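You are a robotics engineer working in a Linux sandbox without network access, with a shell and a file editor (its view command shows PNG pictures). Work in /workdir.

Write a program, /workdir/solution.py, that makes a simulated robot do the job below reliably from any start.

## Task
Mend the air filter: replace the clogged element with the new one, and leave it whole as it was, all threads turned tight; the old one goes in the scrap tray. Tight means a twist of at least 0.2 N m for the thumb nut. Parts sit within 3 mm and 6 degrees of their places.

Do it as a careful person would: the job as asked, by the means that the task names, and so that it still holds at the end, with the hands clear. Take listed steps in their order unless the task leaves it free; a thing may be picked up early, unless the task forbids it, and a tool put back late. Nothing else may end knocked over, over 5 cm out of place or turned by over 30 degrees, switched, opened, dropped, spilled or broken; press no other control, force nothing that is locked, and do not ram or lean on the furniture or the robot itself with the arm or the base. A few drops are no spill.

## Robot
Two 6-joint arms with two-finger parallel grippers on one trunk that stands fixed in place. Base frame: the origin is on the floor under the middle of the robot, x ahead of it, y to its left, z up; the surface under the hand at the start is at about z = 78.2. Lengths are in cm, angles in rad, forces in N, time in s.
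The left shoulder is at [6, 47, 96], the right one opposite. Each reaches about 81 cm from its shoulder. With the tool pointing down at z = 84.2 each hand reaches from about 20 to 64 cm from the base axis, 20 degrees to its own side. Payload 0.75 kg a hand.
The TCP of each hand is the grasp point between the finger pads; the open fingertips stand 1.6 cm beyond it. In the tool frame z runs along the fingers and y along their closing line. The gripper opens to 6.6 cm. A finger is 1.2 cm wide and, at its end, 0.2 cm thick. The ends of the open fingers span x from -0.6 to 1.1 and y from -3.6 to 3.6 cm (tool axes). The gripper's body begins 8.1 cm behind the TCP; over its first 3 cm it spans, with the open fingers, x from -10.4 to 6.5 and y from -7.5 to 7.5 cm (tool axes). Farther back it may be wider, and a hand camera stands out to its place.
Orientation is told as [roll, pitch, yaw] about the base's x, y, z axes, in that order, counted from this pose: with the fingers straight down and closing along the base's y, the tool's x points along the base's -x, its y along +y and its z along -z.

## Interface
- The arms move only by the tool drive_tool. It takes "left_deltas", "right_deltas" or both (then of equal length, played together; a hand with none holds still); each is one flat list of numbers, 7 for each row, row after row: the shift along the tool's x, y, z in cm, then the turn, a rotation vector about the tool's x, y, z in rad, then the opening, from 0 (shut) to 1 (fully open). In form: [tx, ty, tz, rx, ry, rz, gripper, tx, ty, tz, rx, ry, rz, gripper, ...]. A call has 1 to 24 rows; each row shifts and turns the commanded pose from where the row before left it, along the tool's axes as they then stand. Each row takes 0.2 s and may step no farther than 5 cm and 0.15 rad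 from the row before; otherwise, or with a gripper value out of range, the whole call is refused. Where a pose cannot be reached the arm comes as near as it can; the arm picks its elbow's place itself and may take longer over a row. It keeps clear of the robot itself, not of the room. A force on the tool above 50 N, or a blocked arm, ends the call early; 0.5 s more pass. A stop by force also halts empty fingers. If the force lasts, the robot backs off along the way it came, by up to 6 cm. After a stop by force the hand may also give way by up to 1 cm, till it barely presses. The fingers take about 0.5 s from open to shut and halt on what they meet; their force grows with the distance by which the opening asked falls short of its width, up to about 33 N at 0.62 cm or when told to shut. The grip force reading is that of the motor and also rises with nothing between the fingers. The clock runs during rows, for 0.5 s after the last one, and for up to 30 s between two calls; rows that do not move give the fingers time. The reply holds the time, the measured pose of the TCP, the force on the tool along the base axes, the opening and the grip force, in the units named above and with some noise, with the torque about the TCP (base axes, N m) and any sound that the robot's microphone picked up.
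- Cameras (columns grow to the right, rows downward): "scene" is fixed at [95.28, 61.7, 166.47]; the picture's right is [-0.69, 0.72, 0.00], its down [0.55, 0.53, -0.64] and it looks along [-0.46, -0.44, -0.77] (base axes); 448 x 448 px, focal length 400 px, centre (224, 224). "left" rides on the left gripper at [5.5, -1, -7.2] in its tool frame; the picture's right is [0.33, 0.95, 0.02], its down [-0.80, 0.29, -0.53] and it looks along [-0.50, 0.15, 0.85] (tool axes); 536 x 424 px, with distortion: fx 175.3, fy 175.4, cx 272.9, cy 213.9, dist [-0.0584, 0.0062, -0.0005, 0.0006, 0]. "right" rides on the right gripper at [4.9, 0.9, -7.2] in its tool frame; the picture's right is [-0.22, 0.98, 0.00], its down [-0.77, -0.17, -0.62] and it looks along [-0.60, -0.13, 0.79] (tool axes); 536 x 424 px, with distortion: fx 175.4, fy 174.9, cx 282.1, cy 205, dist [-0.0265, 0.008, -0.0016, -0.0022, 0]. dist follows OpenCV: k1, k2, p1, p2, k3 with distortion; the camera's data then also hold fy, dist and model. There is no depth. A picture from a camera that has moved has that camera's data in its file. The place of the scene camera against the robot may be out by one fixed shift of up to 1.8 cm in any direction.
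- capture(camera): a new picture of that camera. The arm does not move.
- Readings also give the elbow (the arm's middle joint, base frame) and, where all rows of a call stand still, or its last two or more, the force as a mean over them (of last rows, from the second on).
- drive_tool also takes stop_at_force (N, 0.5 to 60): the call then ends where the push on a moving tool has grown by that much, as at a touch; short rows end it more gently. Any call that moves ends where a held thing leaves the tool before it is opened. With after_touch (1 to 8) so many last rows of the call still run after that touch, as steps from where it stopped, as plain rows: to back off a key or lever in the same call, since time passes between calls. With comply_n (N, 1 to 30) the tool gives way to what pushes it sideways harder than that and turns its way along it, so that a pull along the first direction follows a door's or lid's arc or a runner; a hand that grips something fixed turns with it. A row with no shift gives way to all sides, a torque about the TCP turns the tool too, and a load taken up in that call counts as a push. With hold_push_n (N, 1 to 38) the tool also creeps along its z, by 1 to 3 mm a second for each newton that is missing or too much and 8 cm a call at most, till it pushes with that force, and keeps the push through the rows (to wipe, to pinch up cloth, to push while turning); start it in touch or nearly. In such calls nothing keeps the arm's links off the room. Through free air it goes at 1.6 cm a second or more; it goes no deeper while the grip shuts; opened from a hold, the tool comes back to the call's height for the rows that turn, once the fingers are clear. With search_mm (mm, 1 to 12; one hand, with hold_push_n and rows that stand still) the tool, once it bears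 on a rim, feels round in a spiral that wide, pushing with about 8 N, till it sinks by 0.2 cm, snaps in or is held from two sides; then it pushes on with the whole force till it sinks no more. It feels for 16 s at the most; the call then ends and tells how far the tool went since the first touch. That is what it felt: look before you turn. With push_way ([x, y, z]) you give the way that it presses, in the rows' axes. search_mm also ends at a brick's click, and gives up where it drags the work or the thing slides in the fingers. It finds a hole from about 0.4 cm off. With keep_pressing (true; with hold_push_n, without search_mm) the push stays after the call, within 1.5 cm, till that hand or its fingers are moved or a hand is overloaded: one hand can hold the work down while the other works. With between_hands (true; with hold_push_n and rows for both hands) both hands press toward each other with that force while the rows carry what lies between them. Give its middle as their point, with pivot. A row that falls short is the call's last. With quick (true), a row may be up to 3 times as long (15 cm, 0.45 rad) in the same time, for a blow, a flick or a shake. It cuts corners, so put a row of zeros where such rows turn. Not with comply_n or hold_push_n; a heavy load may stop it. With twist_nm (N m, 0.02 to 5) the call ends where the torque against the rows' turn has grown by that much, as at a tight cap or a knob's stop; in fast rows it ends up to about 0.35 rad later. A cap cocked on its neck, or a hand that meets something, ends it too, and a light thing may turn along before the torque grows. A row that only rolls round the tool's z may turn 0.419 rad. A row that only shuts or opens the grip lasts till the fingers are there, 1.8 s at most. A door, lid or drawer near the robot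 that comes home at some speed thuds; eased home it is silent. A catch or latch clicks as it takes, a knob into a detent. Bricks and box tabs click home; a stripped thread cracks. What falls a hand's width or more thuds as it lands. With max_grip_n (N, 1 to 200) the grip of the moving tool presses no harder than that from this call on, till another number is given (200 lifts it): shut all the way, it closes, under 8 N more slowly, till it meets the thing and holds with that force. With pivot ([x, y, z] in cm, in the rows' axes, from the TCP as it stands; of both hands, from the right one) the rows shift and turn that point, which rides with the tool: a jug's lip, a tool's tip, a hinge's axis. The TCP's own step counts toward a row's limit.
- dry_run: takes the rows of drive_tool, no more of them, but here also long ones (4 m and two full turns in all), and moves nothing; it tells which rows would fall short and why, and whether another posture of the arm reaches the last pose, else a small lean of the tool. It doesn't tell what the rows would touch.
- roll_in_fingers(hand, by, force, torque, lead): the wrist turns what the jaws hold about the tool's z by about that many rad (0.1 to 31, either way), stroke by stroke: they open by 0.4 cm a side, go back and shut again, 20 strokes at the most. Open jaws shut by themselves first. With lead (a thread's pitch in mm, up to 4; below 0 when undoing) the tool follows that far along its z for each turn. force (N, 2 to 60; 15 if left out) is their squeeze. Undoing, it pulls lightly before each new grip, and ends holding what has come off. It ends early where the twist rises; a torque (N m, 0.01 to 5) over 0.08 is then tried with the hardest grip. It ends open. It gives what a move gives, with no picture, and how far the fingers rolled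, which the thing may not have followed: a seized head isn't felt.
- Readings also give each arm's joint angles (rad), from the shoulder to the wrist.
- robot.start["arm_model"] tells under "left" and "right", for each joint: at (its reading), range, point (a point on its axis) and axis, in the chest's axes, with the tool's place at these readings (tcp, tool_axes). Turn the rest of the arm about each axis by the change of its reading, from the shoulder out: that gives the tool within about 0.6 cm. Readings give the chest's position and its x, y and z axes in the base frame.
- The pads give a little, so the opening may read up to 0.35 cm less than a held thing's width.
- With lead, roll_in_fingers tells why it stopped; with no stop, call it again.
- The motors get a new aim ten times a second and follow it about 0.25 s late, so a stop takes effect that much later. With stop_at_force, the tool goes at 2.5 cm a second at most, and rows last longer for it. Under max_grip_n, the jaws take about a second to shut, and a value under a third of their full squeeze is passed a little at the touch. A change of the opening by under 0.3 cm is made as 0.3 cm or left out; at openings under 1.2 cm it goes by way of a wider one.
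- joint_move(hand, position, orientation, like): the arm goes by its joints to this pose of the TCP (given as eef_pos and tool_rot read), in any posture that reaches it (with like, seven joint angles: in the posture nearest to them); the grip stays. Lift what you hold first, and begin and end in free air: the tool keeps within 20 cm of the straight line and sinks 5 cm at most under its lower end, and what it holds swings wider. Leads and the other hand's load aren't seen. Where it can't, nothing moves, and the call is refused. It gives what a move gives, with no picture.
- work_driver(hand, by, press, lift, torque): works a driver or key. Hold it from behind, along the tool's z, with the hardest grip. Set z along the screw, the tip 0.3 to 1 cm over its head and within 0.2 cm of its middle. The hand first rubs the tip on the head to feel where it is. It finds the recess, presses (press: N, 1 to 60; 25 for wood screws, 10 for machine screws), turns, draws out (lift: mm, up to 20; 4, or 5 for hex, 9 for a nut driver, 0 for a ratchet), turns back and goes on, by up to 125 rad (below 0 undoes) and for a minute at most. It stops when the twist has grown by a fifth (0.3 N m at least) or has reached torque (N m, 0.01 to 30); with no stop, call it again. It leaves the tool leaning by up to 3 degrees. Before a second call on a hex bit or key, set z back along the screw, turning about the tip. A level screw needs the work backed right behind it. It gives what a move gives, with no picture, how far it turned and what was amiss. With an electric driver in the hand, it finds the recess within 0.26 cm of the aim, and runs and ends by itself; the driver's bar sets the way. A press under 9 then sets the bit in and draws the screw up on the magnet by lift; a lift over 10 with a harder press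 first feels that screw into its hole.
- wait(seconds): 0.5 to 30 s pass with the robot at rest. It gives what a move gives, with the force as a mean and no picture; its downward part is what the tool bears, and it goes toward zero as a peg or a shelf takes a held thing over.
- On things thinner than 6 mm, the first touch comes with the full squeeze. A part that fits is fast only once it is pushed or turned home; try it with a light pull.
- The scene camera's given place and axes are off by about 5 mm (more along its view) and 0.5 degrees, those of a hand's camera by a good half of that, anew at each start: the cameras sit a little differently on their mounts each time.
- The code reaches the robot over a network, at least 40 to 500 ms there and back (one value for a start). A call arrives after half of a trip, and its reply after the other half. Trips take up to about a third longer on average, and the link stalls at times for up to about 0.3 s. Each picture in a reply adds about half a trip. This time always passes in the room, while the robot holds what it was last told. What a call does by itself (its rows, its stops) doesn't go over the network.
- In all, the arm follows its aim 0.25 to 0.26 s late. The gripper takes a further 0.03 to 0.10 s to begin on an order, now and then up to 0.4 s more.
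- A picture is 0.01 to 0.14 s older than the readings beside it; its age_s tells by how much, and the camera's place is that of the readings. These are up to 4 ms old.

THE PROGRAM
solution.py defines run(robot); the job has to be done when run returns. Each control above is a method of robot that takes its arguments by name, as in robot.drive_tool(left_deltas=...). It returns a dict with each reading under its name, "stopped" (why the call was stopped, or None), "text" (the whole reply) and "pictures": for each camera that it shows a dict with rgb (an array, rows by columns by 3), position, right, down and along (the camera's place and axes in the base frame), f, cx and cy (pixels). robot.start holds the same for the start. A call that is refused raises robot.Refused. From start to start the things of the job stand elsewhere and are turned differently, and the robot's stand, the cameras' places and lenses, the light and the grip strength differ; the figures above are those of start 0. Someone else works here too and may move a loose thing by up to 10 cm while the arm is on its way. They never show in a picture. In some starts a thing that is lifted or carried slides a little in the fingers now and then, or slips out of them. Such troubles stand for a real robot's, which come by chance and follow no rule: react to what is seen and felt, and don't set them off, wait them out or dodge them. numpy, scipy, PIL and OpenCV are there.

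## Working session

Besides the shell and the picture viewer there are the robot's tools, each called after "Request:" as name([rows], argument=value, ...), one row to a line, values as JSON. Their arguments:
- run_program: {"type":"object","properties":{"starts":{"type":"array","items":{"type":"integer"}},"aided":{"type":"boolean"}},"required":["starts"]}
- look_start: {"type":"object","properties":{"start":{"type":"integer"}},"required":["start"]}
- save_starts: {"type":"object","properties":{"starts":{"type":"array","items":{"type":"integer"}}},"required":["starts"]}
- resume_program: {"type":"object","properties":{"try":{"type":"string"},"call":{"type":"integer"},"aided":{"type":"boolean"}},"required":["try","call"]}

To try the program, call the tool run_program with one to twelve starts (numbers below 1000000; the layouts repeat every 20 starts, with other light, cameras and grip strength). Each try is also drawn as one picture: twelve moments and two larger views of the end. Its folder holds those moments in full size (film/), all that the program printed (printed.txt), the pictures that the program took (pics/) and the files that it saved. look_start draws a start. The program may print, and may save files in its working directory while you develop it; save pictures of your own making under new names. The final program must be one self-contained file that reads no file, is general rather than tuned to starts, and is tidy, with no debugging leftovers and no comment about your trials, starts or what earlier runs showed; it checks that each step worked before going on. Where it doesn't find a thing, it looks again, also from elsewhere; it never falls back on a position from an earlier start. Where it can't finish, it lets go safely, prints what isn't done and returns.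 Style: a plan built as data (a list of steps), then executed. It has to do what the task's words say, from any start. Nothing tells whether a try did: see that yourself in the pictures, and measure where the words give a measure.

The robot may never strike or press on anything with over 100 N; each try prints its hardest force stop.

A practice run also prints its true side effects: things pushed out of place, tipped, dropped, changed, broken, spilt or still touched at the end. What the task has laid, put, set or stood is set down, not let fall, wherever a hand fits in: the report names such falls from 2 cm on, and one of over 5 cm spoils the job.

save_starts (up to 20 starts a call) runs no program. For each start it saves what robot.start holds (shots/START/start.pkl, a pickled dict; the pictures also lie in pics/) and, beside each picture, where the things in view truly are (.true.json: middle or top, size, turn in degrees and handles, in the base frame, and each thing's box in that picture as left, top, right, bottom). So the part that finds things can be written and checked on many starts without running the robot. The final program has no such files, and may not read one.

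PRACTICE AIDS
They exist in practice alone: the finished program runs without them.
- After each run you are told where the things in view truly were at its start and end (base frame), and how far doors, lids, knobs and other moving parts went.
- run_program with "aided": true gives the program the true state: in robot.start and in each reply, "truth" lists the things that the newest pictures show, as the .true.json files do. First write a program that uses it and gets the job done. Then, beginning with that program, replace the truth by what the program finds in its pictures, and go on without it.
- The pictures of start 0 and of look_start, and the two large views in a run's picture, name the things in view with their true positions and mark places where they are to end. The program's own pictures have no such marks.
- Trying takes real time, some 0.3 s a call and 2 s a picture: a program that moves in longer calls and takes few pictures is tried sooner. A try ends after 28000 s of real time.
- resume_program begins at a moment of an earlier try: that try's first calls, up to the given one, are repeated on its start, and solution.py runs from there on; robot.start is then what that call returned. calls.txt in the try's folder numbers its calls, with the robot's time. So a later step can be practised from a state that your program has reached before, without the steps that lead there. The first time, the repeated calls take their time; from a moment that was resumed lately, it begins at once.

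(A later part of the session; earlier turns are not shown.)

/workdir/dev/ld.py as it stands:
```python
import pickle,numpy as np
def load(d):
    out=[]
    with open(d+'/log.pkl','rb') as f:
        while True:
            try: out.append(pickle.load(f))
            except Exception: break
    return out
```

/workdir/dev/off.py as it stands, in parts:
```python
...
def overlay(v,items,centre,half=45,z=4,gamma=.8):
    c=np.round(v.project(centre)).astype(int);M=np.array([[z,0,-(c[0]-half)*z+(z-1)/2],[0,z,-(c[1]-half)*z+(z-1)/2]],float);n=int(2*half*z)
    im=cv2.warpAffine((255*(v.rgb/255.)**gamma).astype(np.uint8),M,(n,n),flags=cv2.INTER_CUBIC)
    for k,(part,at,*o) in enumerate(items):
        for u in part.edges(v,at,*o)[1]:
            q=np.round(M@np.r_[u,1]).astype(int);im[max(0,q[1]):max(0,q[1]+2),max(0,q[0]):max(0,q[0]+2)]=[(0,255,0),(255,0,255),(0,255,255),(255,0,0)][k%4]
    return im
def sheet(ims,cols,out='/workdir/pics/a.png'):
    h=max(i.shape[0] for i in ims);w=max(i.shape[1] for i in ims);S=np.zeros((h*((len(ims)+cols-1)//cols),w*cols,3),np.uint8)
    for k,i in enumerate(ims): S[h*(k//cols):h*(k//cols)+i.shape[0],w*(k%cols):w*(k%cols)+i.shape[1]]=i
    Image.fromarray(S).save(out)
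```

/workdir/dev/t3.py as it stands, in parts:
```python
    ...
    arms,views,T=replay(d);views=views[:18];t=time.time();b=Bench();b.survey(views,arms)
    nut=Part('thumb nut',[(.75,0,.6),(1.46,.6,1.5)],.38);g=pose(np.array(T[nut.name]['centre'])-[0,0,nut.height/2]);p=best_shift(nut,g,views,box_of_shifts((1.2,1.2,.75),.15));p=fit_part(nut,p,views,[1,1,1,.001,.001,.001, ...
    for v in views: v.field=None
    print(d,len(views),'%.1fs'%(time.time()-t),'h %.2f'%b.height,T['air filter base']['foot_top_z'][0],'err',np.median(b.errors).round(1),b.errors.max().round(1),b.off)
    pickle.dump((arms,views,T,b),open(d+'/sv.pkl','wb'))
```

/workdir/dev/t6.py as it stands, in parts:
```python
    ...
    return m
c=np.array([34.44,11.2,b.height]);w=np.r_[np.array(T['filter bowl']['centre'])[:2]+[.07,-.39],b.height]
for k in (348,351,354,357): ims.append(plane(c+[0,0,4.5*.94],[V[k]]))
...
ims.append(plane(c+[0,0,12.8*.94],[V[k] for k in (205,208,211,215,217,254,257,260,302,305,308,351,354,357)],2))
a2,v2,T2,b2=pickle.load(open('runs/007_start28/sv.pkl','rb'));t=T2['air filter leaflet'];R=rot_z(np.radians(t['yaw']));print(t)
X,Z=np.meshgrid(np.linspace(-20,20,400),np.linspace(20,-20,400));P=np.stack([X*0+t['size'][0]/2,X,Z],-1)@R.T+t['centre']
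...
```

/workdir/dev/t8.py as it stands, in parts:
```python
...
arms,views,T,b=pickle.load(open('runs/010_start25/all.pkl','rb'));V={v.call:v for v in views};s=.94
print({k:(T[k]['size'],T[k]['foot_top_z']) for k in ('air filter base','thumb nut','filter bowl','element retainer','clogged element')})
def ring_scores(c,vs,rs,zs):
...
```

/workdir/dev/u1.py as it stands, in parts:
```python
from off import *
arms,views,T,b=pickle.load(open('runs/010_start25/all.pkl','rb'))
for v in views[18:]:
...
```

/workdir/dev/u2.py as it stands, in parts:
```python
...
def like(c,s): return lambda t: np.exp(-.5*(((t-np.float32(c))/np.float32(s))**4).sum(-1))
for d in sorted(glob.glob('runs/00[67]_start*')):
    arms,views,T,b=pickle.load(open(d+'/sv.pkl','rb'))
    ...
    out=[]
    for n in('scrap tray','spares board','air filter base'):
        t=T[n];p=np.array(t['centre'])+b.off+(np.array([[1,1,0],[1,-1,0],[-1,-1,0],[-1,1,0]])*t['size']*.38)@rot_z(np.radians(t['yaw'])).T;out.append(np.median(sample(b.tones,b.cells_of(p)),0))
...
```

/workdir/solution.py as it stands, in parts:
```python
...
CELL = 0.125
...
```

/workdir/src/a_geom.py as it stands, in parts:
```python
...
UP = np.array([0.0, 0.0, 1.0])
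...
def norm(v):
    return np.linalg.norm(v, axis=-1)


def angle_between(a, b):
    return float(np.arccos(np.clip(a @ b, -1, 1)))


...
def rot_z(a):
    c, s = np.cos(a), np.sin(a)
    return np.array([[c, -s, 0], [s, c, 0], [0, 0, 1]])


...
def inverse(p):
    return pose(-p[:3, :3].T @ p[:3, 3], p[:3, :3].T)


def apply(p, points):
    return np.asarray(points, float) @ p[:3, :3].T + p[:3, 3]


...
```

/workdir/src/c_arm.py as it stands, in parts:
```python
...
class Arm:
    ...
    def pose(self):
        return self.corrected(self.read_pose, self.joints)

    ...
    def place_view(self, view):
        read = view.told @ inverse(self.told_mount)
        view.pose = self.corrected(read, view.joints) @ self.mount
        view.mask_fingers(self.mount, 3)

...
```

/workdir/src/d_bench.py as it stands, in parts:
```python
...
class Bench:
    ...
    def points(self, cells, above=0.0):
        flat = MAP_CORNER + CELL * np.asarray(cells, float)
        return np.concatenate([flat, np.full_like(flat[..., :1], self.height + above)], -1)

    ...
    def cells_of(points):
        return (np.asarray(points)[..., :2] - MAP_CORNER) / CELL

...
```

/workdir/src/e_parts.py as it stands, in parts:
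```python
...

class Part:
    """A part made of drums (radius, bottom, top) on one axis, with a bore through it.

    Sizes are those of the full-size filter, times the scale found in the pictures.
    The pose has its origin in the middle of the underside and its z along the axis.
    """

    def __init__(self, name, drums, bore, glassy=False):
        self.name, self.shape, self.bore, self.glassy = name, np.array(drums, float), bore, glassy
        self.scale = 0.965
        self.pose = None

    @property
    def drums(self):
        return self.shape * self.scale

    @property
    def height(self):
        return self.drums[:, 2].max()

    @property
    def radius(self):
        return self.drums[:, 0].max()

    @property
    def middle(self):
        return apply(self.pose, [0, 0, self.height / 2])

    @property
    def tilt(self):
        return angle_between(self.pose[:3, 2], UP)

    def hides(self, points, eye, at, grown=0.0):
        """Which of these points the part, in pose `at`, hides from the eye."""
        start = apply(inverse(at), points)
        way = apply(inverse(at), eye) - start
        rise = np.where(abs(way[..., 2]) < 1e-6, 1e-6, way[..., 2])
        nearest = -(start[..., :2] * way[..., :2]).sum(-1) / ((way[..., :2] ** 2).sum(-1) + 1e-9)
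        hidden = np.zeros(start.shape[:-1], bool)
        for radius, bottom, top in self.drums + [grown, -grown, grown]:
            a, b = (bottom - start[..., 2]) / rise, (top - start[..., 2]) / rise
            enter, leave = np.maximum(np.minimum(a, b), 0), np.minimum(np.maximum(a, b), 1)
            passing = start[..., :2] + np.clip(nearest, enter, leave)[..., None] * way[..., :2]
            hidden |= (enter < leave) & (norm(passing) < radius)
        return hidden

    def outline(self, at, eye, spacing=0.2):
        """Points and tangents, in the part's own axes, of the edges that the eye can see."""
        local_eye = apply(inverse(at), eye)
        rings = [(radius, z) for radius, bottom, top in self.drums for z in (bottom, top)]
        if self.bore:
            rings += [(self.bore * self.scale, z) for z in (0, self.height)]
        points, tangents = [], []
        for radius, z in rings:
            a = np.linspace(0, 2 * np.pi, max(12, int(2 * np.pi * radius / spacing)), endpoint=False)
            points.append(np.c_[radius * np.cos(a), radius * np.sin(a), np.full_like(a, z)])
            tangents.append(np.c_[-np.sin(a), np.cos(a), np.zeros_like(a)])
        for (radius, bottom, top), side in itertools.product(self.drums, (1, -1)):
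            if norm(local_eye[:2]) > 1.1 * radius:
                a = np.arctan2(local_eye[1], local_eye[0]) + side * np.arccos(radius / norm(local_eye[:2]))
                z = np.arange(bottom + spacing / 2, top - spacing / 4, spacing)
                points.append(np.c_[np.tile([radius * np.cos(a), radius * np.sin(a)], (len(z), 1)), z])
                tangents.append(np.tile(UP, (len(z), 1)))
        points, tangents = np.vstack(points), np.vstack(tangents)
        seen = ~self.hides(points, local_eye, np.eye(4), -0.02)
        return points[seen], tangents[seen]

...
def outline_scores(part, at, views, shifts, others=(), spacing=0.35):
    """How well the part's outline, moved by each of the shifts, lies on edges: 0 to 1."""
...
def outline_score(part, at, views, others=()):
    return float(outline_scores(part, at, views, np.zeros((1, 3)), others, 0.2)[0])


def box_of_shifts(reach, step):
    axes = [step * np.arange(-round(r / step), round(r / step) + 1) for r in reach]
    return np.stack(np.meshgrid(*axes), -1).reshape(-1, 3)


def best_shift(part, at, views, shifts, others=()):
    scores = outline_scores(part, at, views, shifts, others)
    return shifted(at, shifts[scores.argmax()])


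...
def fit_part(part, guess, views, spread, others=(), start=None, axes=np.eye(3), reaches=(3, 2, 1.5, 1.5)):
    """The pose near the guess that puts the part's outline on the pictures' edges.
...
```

View /workdir/pics/a.png

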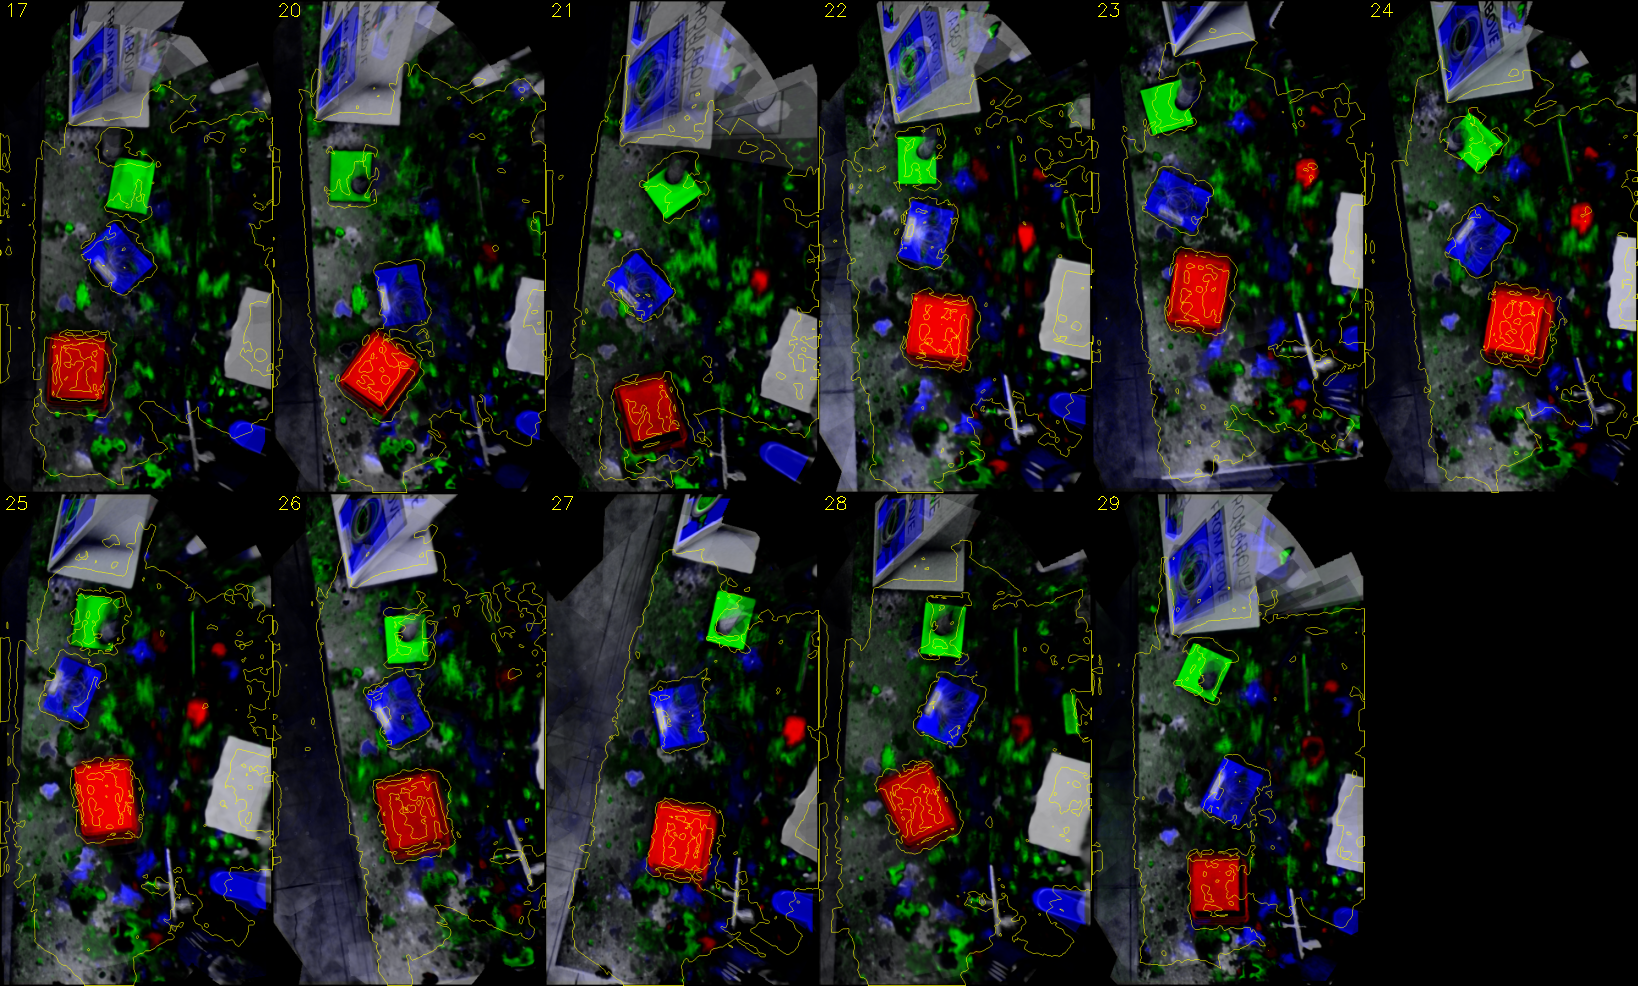

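```bash
cd /workdir && python - <<'E'
s=open('src/e_parts.py').read()
a=s.index("class Part:");b=s.index("    def hides(")
s=s[:a]+'''class Part:
    """A round part: drums (radius, bottom, top) on one axis, and further rings (radius, height).

    Sizes are those of the full-size filter, times the scale found in the pictures.  The
    pose has its origin in the middle of the underside and its z along the axis.  `hold`
    is the radius and height at which it is gripped, `seat` its height in the filter, and
    `gates` are the heights at which it can catch on its way down there.
    """

    def __init__(self, name, drums, rings, hold=(0, 0), seat=0.0, gates=(), glassy=False, scale=1.0):
        self.name, self.glassy, self.pose = name, glassy, None
        self.drums, self.rings, self.hold, self.seat, self.gates = (
            scale * np.array(sizes, float) for sizes in (drums, rings, hold, seat, gates))
        self.radius, _, self.height = self.drums.max(0)
        self.reversible = np.allclose(self.drums[:, 0], self.drums[::-1, 0])

    @property
    def middle(self):
        return apply(self.pose, [0, 0, self.height / 2])

    @property
    def tilt(self):
        return angle_between(self.pose[:3, 2], UP)

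    def rims(self, at):
        """Points round the drums' ends."""
        a = np.linspace(0, 2 * np.pi, 24, endpoint=False)
        return apply(at, np.vstack([np.c_[radius * np.cos(a), radius * np.sin(a), np.full_like(a, z)]
                                    for radius, *ends in self.drums for z in ends]))

    def distance(self, points):
        local = apply(inverse(self.pose), points)[..., None, :]
        radius, bottom, top = self.drums.T
        return np.maximum(norm(local[..., :2]) - radius, np.maximum(bottom - local[..., 2], local[..., 2] - top)).min(-1)

'''+s[b:]
s=s.replace('''        rings = [(radius, z) for radius, bottom, top in self.drums for z in (bottom, top)]
        if self.bore:
            rings += [(self.bore * self.scale, z) for z in (0, self.height)]
''','''        rings = [(radius, z) for radius, *ends in self.drums for z in ends] + list(self.rings)
''')
s+='''

# ---------------------------------------------------------------- square things

class Block:
    """A thing made of boxes (x from, x to, y from, y to, top) that stand on the bench.

    It is known by its outline and by its tone, give or take `leeway`, at the height `level`.
    """

    def __init__(self, name, boxes, level, tone, leeway, most_turn=np.pi / 2):
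        self.name, self.boxes, self.level, self.most_turn = name, np.array(boxes, float), level, most_turn
        self.tone, self.leeway = np.float32(tone), np.float32(leeway)
        self.pose = None

    def beside(self, local):
        x, y = local[..., :1], local[..., 1:2]
        x0, x1, y0, y1, _ = self.boxes.T
        return np.maximum(np.maximum(x0 - x, x - x1), np.maximum(y0 - y, y - y1))

    def distance(self, points):
        local = apply(inverse(self.pose), points)
        return np.maximum(self.beside(local), local[..., 2:] - self.boxes[:, 4]).min(-1)

    def height_under(self, points):
        return ((self.beside(apply(inverse(self.pose), points)) < 0) * self.boxes[:, 4]).max(-1)

    def likeness(self, tones):
        squares = np.square((tones - self.tone) / self.leeway)
        return np.exp(-0.5 * (squares * squares).sum(-1))

    def find(self, bench, views, allowed):
        """Take the pose in the allowed cells where the tone best fills the outline, if any does."""
        votes = cv2.pyrDown(bench.votes(views, self.likeness, self.level))
        allowed, best = allowed[::2, ::2], 0.2
        found = None
        around = box_of_shifts((15, 15, 0), 2 * CELL).reshape(121, 121, 3)
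        for yaw in np.arange(-self.most_turn, self.most_turn, 0.04):
            local = around @ rot_z(yaw)
            outside = self.beside(local).min(-1)
            weights = outside * np.exp(-0.5 * outside ** 2) * (abs(local[..., 1]) < 9)
            inner, outer = np.minimum(weights, 0), np.maximum(weights, 0)
            scores = cv2.filter2D(votes, -1, inner / inner.sum() - outer / outer.sum()) * allowed
            _, score, _, cell = cv2.minMaxLoc(scores)
            if score > best:
                best, found = score, pose(bench.points(2 * np.array(cell)), rot_z(yaw))
        self.score = best  #DEV
        if found is not None:
            self.pose = found
        return found is not None
'''
open('src/e_parts.py','w').write(s)
E
cat > src/f_things.py <<'E'


# ---------------------------------------------------------------- the things of this job

STUD_TOP = 12.75
THREAD = 0.66                               # how far the nut rises till it is free
ELEMENT = dict(drums=[(1.9, 0, 0.3), (1.8, 0.3, 4.9), (1.9, 4.9, 5.2)], rings=[(0.8, 0), (0.8, 5.2)],
               hold=(1.85, 3.7), seat=4.0, gates=[STUD_TOP, 5.2])
PARTS = {
    'base': dict(drums=[(3.4, 1.2, 4.6), (0.3, 4.6, STUD_TOP)], rings=[(3.0, 4.6)]),
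    'clogged element': ELEMENT,
    'new element': ELEMENT,
    'retainer': dict(drums=[(2.0, 0, 0.45), (1.08, 0.45, 1.7)], rings=[(0.4, 0), (0.4, 1.7)],
                     hold=(1.08, 1.35), seat=9.2, gates=[STUD_TOP]),
    'bowl': dict(drums=[(2.8, 0, 7.15), (2.55, 7.15, 7.4)], rings=[(0.48, 7.4)],
                 hold=(2.8, 5.8), seat=4.0, gates=[STUD_TOP, 5.6], glassy=True),
    'thumb nut': dict(drums=[(0.75, 0, 0.6), (1.46, 0.6, 1.5)], rings=[(0.38, 0), (0.38, 1.5)],
                      hold=(1.46, 0.95), seat=11.4, gates=[STUD_TOP]),
}
BLOCKS = {
    'leaflet': dict(boxes=[(-10 + 2 * k, 10, 0, 45, 3.6 * (k + 1)) for k in range(8)], level=0.3,
                    tone=(-0.15, -0.12, 0.8), leeway=(0.14, 0.17, 0.5), most_turn=0.5),
    'plate': dict(boxes=[(-6.3, 6.3, -4.8, 4.8, 1.15), (-6, 6, -1, 1, 3.2)], level=1.15,
                  tone=(-0.36, -0.16, 0), leeway=(0.2, 0.19, 0.6)),
    'board': dict(boxes=[(-5.5, 5.5, -4.5, 4.5, 0.9)], level=0.9,
                  tone=(0.1, 0.23, 0.35), leeway=(0.13, 0.2, 0.3)),
    'scrap tray': dict(boxes=[(-7.5, 7.5, -6, 6, 0.4), (-7.5, -7, -6, 6, 3), (7, 7.5, -6, 6, 3),
                              (-7.5, 7.5, -6, -5.5, 3), (-7.5, 7.5, 5.5, 6, 3)], level=2.2,
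                       tone=(0.9, -0.1, -0.2), leeway=(0.48, 0.4, 1.0)),
}
E
cat > dev/u3.py <<'E'
from off import *
for d in sorted(glob.glob('runs/00[67]_start*')):
    arms,views,T,b=pickle.load(open(d+'/sv.pkl','rb'));out=[];P=b.points(b.cells);allowed=P[...,1]>15;t0=time.time();B={}
    for n,tn in (('leaflet','air filter leaflet'),('plate','air filter base'),('board','spares board'),('scrap tray','scrap tray')):
        k=B[n]=Block(n,**BLOCKS[n]);ok=k.find(b,views,allowed)
        if n=='leaflet' and ok: allowed=apply(inverse(k.pose),P)[...,1]<0
        if not ok or tn not in T: out.append('%s %s %.2f'%(n,ok and k.pose[:2,3],k.score));continue
        t=T[tn];c=np.array(t['centre'])+b.off
        if n=='leaflet': c=c+rot_z(np.radians(t['yaw']))@[t['size'][0]/2,0,0]
        out.append('%s %.2f %s %d'%(n,k.score,(k.pose[:2,3]-c[:2]).round(1),(np.degrees(np.arctan2(k.pose[1,0],k.pose[0,0]))-t['yaw']+45)%90-45))
    names=('base','clogged element','retainer','thumb nut');W=Part('w',sum((PARTS[n]['drums'] for n in names),[]),PARTS['base']['rings'],scale=.965)
    g=pose(B['plate'].pose[:3,3]);p,sz=fit_part(W,g,views,[1,1,.4,.001,.001,.001,.03],start=best_shift(W,g,views,box_of_shifts((1,1,.3),.15)))
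    print(d[-2:],*out,'%.0fs'%(time.time()-t0),p[:2,3]-(T['thumb nut']['centre']+b.off)[:2],'z0 %.2f'%(p[2,3]-b.height),'s %.3f'%(sz*.965),'%.3f'%(T['air filter base']['size'][0]/13),sep=' | ')
E
python dev/u3.py
```

```text
17 | leaflet 0.42 [-0.6 -0. ] -2 | plate 0.52 [0.1 0.2] 1 | board 0.70 [-0.  -0.1] 0 | scrap tray 0.65 [0.2 0.3] 3 | 6s | [-0.03 -0.02] | z0 -0.19 | s 0.959 | 0.992
20 | leaflet 0.54 [-0.3 -0.1] 0 | plate 0.46 [0.  0.1] 1 | board 0.54 [-0.3  0.1] 0 | scrap tray 0.78 [0.2 0. ] 0 | 6s | [-0.02 -0.01] | z0 0.04 | s 0.961 | 0.962
21 | leaflet 0.44 [-0.5 -0.2] -1 | plate 0.62 [0.1 0.2] 0 | board 0.52 [ 0.1 -0.1] -1 | scrap tray 0.68 [ 0.3 -0.6] 0 | 6s | [-0.01 -0.02] | z0 0.05 | s 0.943 | 0.946
22 | leaflet 0.59 [-0.1 -0.3] 0 | plate 0.57 [ 0.1 -0. ] 0 | board 0.56 [ 0.1 -0.1] -1 | scrap tray 0.77 [0. 0.] 0 | 6s | [-0.02  0.01] | z0 0.03 | s 0.976 | 0.977
23 | leaflet [45.75 44.75] 0.46 | plate 0.57 [-0.1 -0. ] 1 | board 0.59 [-0.7 -0.1] 3 | scrap tray 0.75 [ 0.2 -0. ] 0 | 5s | [-0.01 -0.01] | z0 0.02 | s 0.951 | 0.946
24 | leaflet 0.52 [-0.4 -0. ] 0 | plate 0.60 [ 0. -0.] 0 | board 0.49 [-0.1  0.1] -1 | scrap tray 0.71 [-0.1  0.2] 0 | 6s | [-0.02  0.01] | z0 0.05 | s 0.951 | 0.954
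25 | leaflet 0.55 [ 0.1 -0.2] 1 | plate 0.59 [ 0.1 -0.2] 0 | board 0.44 [-0.5  0.3] 0 | scrap tray 0.74 [-0.   0.4] 0 | 5s | [0.01 0.02] | z0 0.04 | s 0.944 | 0.938
26 | leaflet 0.60 [-0.4 -0. ] 0 | plate 0.56 [-0.1  0.1] 0 | board 0.60 [0. 0.] -1 | scrap tray 0.52 [-0.3  0.8] -1 | 6s | [-0.01  0.01] | z0 0.02 | s 0.982 | 0.985
27 | leaflet [55.25 39.75] 0.59 | plate 0.53 [ 0.1 -0.1] 0 | board 0.59 [ 0.1 -0.1] -1 | scrap tray 0.72 [0.2 0.1] 0 | 6s | [-0.  0.] | z0 0.04 | s 0.993 | 0.992
28 | leaflet 0.44 [ 0.2 -0.2] 0 | plate 0.57 [-0.  -0.3] 0 | board 0.61 [ 0.2 -0. ] 0 | scrap tray 0.73 [ 0.1 -0.1] 0 | 6s | [-0.01  0.01] | z0 0.03 | s 0.972 | 0.969
29 | leaflet 0.56 [-0.2 -0.1] 0 | plate 0.57 [ 0.1 -0.1] 0 | board 0.54 [0.2 0.1] 0 | scrap tray 0.72 [ 0.2 -0.4] -1 | 5s | [-0.01  0.  ] | z0 0.05 | s 0.964 | 0.962
```

```bash
cd /workdir && cat > dev/u4.py <<'E'
from off import *
ims=[]
for d in sorted(glob.glob('runs/00[67]_start*')):
    arms,views,T,b=pickle.load(open(d+'/sv.pkl','rb'));t0=time.time()
    c=np.array(T['thumb nut']['centre'])+b.off+[.15,-.2,0];c[2]=b.height;g=pose(c)
    names=('base','clogged element','retainer','thumb nut');sh=box_of_shifts((.6,.6,0),.15)
    W=lambda s:Part('w',sum((PARTS[n]['drums'] for n in names),[]),PARTS['base']['rings'],scale=s)
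    ss=np.arange(.88,1.07,.0125);sc=np.array([outline_scores(W(s),g,views,sh).max() for s in ss]);s=ss[sc.argmax()]
    p,sz=fit_part(W(s),g,views,[1,1,.1,.001,.001,.001,.01],start=best_shift(W(s),g,views,sh))
    print(d[-2:],sc,'z0 %.2f'%(p[2,3]-b.height),'s %.3f'%(sz*s),'%.3f'%(T['air filter base']['size'][0]/13),T['thumb nut']['foot_top_z'][1]-T['air filter base']['foot_top_z'][0],'%.0fs'%(time.time()-t0))
    v=cv2.GaussianBlur(b.votes(views,b.changed,3.5),(0,0),6);im=np.dstack([(np.clip(v,0,1)*255).astype(np.uint8)]*3)
    cv2.circle(im,b.cells_of(T['new element']['centre']+b.off).astype(int),20,(255,0,0),1)
    im=cv2.resize(im[::-1],None,fx=.5,fy=.5,interpolation=cv2.INTER_AREA);ims.append(im)
sheet(ims,6)
E
python dev/u4.py
```

```text
17 [0.21 0.21 0.22 0.24 0.25 0.25 0.26 0.27 0.29 0.31 0.3  0.28 0.24 0.21 0.19 0.17] z0 0.05 s 0.994 0.992 13.0 1s
20 [0.25 0.26 0.27 0.28 0.28 0.3  0.32 0.32 0.3  0.27 0.24 0.22 0.2  0.19 0.17 0.16] z0 0.04 s 0.961 0.962 12.399999999999991 1s
21 [0.3  0.31 0.32 0.34 0.37 0.37 0.36 0.34 0.3  0.27 0.25 0.24 0.23 0.22 0.2  0.19] z0 0.05 s 0.943 0.946 12.199999999999989 1s
22 [0.24 0.25 0.27 0.28 0.29 0.29 0.32 0.34 0.34 0.32 0.3  0.27 0.24 0.24 0.23 0.21] z0 0.03 s 0.976 0.977 12.599999999999994 1s
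23 [0.28 0.29 0.3  0.31 0.34 0.35 0.35 0.33 0.3  0.26 0.25 0.24 0.21 0.21 0.2  0.19] z0 0.02 s 0.950 0.946 12.200000000000003 1s
24 [0.26 0.27 0.28 0.29 0.31 0.34 0.34 0.31 0.29 0.25 0.22 0.2  0.19 0.18 0.17 0.15] z0 0.05 s 0.951 0.954 12.299999999999997 1s
25 [0.26 0.27 0.28 0.29 0.31 0.32 0.31 0.29 0.26 0.23 0.22 0.21 0.21 0.2  0.19 0.18] z0 0.04 s 0.944 0.938 12.300000000000011 1s
26 [0.22 0.22 0.24 0.25 0.25 0.25 0.27 0.28 0.28 0.27 0.26 0.23 0.2  0.19 0.18 0.17] z0 0.03 s 0.982 0.985 12.600000000000009 1s
27 [0.24 0.24 0.24 0.26 0.27 0.27 0.28 0.29 0.31 0.32 0.32 0.3  0.27 0.23 0.22 0.2 ] z0 0.04 s 0.994 0.992 13.0 1s
28 [0.25 0.25 0.27 0.28 0.28 0.28 0.29 0.31 0.3  0.29 0.28 0.23 0.2  0.19 0.18 0.16] z0 0.03 s 0.972 0.969 12.700000000000003 1s
29 [0.26 0.26 0.27 0.28 0.29 0.29 0.31 0.31 0.3  0.27 0.22 0.2  0.18 0.17 0.15 0.14] z0 0.05 s 0.964 0.962 12.599999999999994 1s
```

View /workdir/pics/a.png

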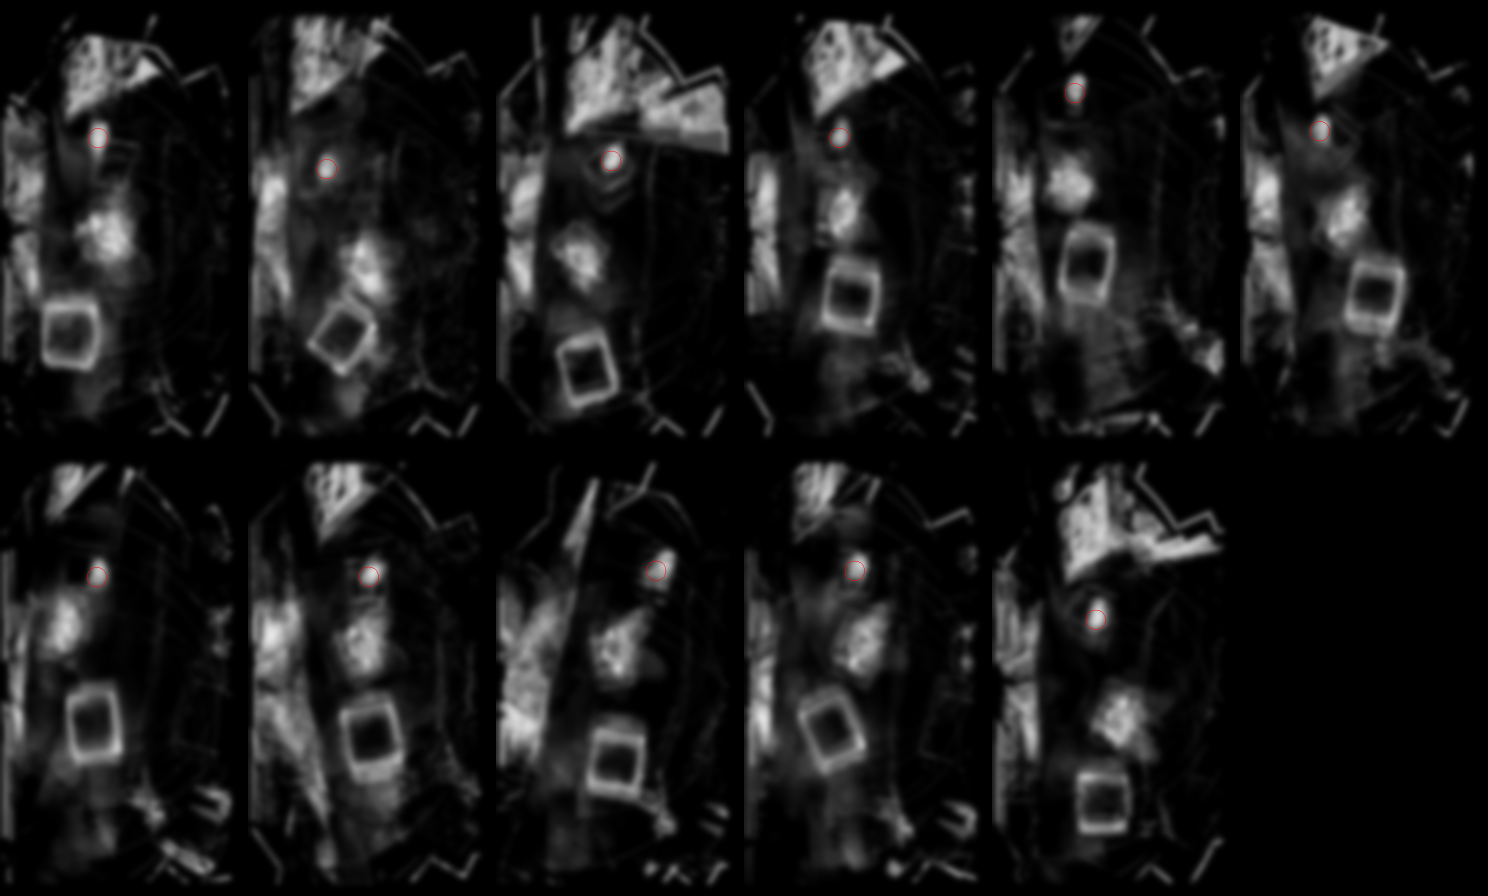

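```bash
cd /workdir && cat > dev/u5.py <<'E'
from off import *
arms,views,T,b=pickle.load(open('runs/010_start25/all.pkl','rb'));s=.944
for v in views[18:]: v.arm.place_view(v)
P={n:Part(n,**k,scale=s) for n,k in PARTS.items()};V=lambda a,c:[v for v in views if a<=v.call<=c];off=np.array([.14,-.42,-.18])
TN={'thumb nut':'thumb nut','bowl':'filter bowl','retainer':'element retainer','clogged element':'clogged element'}
ax=np.array([34.44,11.2,b.height]);ims=[]
for p in P.values(): p.pose=pose(ax+[0,0,p.seat])
def rep(tag,p,g,vs,others=(),show=True):
    st=best_shift(p,g,vs,box_of_shifts((.6,.6,0),.1),others)
    t=fit_part(p,g,vs,[.5,.5,.05,1e-3,1e-3,1e-3,1e-4],others,start=st)[0];l=fit_part(p,t,vs,[.5,.5,.4,.2,.2,.2,1e-4],others)[0]
    sh=box_of_shifts((5,5,0),.2);sh=sh[norm(sh)>1];f=outline_scores(p,t,vs,sh,others).max()
    print(tag,p.name,[v.call for v in vs],'d',t[:3,3]-g[:3,3],'sc %.2f'%outline_score(p,t,vs,others),'loose',l[:3,3]-t[:3,3],'%.1f'%np.degrees(angle_between(l[:3,2],UP)),'%.2f'%outline_score(p,l,vs,others),'false %.2f'%f)
    if show: ims.append(overlay(vs[-1],[(p,t,others)],apply(t,[0,0,p.height/2]),half=65,z=2.4))
for n,(a,c) in {'thumb nut':(195,197),'bowl':(244,246),'retainer':(292,294),'clogged element':(341,343)}.items():
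    vs=V(a,c);g=np.array(vs[-1].truth[TN[n]]['centre'])+off;g[2]=b.height;rep('parked',P[n],pose(g),vs)
for n,(a,c),o in (('bowl',(214,219),[]),('retainer',(257,267),[]),('clogged element',(305,316),[])):
    rep('seated',P[n],P[n].pose,V(a,c)[:3],[P['base']])
for (a,c),o in (((205,219),['retainer','clogged element']),((254,267),['retainer','clogged element']),((302,316),['clogged element']),((351,357),[])):
    rep('base',P['base'],P['base'].pose,V(a,c)[:3],[P[k] for k in o])
    for v in V(a,c)[:4]: rep('   ',P['base'],P['base'].pose,[v],[P[k] for k in o],False)
for n,cs in {'thumb nut':(178,182),'bowl':(227,231),'retainer':(275,279),'clogged element':(324,328)}.items():
    for c in cs:
        v=V(c,c)[0];g=np.array(v.truth[TN[n]]['centre'])+off-[0,0,P[n].height/2];rep('held',P[n],pose(g),[v],show=c==cs[0])
sheet(ims,5)
E
python dev/u5.py
```

```text
parked thumb nut [195, 197] d [ 0.02  0.02 -0.03] sc 0.68 loose [-0.    0.06 -0.02] 2.5 0.69 false 0.18
parked bowl [244, 246] d [-0.01  0.06 -0.05] sc 0.48 loose [ 0.01  0.01 -0.01] 0.2 0.48 false 0.12
parked retainer [292, 294] d [0.05 0.02 0.03] sc 0.75 loose [-0.01  0.01  0.  ] 0.6 0.75 false 0.10
parked clogged element [341, 343] d [ 0.06  0.02 -0.  ] sc 0.75 loose [ 0.02 -0.01 -0.  ] 0.3 0.76 false 0.18
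seated bowl [215, 217, 219] d [ 0.06 -0.03 -0.12] sc 0.35 loose [ 0.01  0.03 -0.02] 0.4 0.37 false 0.21
seated retainer [257, 260, 263] d [ 0.04 -0.03 -0.06] sc 0.58 loose [-0.    0.01 -0.  ] 1.1 0.58 false 0.16
seated clogged element [305, 308, 312] d [ 0.03  0.01 -0.06] sc 0.66 loose [-0.    0.02 -0.02] 0.3 0.66 false 0.22
base base [205, 208, 211] d [ 0.04  0.01 -0.04] sc 0.54 loose [ 0.    0.01 -0.03] 0.2 0.54 false 0.22
    base [205] d [ 0.03  0.02 -0.01] sc 0.50 loose [-0.   -0.03  0.  ] 0.3 0.51 false 0.32
    base [208] d [ 0.04  0.02 -0.02] sc 0.56 loose [-0.02  0.   -0.04] 0.1 0.56 false 0.28
    base [211] d [ 0.05 -0.   -0.02] sc 0.51 loose [0.04 0.07 0.08] 1.0 0.54 false 0.34
    base [215] d [ 0.04 -0.   -0.02] sc 0.60 loose [ 0.1  -0.08  0.07] 1.6 0.58 false 0.28
base base [254, 257, 260] d [ 0.04  0.   -0.03] sc 0.63 loose [-0.   -0.01 -0.01] 0.1 0.64 false 0.24
    base [254] d [ 0.01  0.02 -0.01] sc 0.62 loose [ 0.   -0.03  0.01] 0.4 0.62 false 0.38
    base [257] d [ 0.04  0.   -0.  ] sc 0.66 loose [-0.05 -0.01  0.07] 0.6 0.66 false 0.31
    base [260] d [ 0.06 -0.    0.  ] sc 0.59 loose [0.05 0.06 0.11] 1.1 0.62 false 0.38
    base [263] d [ 0.02  0.01 -0.02] sc 0.72 loose [ 0.07 -0.07  0.03] 1.2 0.71 false 0.36
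base base [302, 305, 308] d [ 0.02  0.03 -0.01] sc 0.60 loose [-0.   -0.02 -0.  ] 0.2 0.60 false 0.26
    base [302] d [ 0.03  0.02 -0.01] sc 0.59 loose [-0.   -0.03  0.01] 0.4 0.59 false 0.39
    base [305] d [ 0.03  0.04 -0.01] sc 0.59 loose [-0.05 -0.02  0.07] 0.7 0.60 false 0.28
    base [308] d [0.   0.01 0.02] sc 0.57 loose [0.07 0.05 0.09] 1.1 0.61 false 0.35
    base [312] d [ 0.04  0.02 -0.02] sc 0.69 loose [ 0.06 -0.09  0.06] 1.5 0.69 false 0.35
base base [351, 354, 357] d [ 0.01  0.01 -0.02] sc 0.58 loose [-0.02 -0.02  0.01] 0.4 0.58 false 0.20
    base [351] d [ 0.01 -0.   -0.03] sc 0.55 loose [-0.03 -0.04 -0.02] 0.7 0.56 false 0.26
    base [354] d [0.02 0.02 0.01] sc 0.60 loose [-0.04 -0.01  0.02] 0.5 0.60 false 0.26
    base [357] d [-0.   -0.01  0.  ] sc 0.55 loose [ 0.06  0.04 -0.04] 0.6 0.57 false 0.25
held thumb nut [178] d [-0.    0.03  0.03] sc 0.72 loose [-0.03  0.02  0.  ] 1.6 0.74 false 0.30
held thumb nut [182] d [ 0.06 -0.04  0.02] sc 0.66 loose [ 0.06  0.02 -0.  ] 2.8 0.68 false 0.17
held bowl [227] d [-0.03  0.01 -0.04] sc 0.40 loose [-0.01 -0.08 -0.02] 1.0 0.41 false 0.15
held bowl [231] d [0.03 0.05 0.02] sc 0.41 loose [-0.07  0.02  0.03] 0.6 0.40 false 0.16
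held retainer [275] d [ 0.04 -0.01 -0.02] sc 0.59 loose [ 0.08 -0.03 -0.08] 1.7 0.60 false 0.29
held retainer [279] d [0.16 0.05 0.01] sc 0.59 loose [ 0.05 -0.   -0.01] 2.1 0.59 false 0.13
held clogged element [324] d [-0.05  0.03 -0.04] sc 0.74 loose [ 0.01 -0.   -0.04] 0.2 0.74 false 0.42
held clogged element [328] d [0.03 0.   0.05] sc 0.60 loose [ 0.01 -0.    0.05] 0.6 0.61 false 0.21
```

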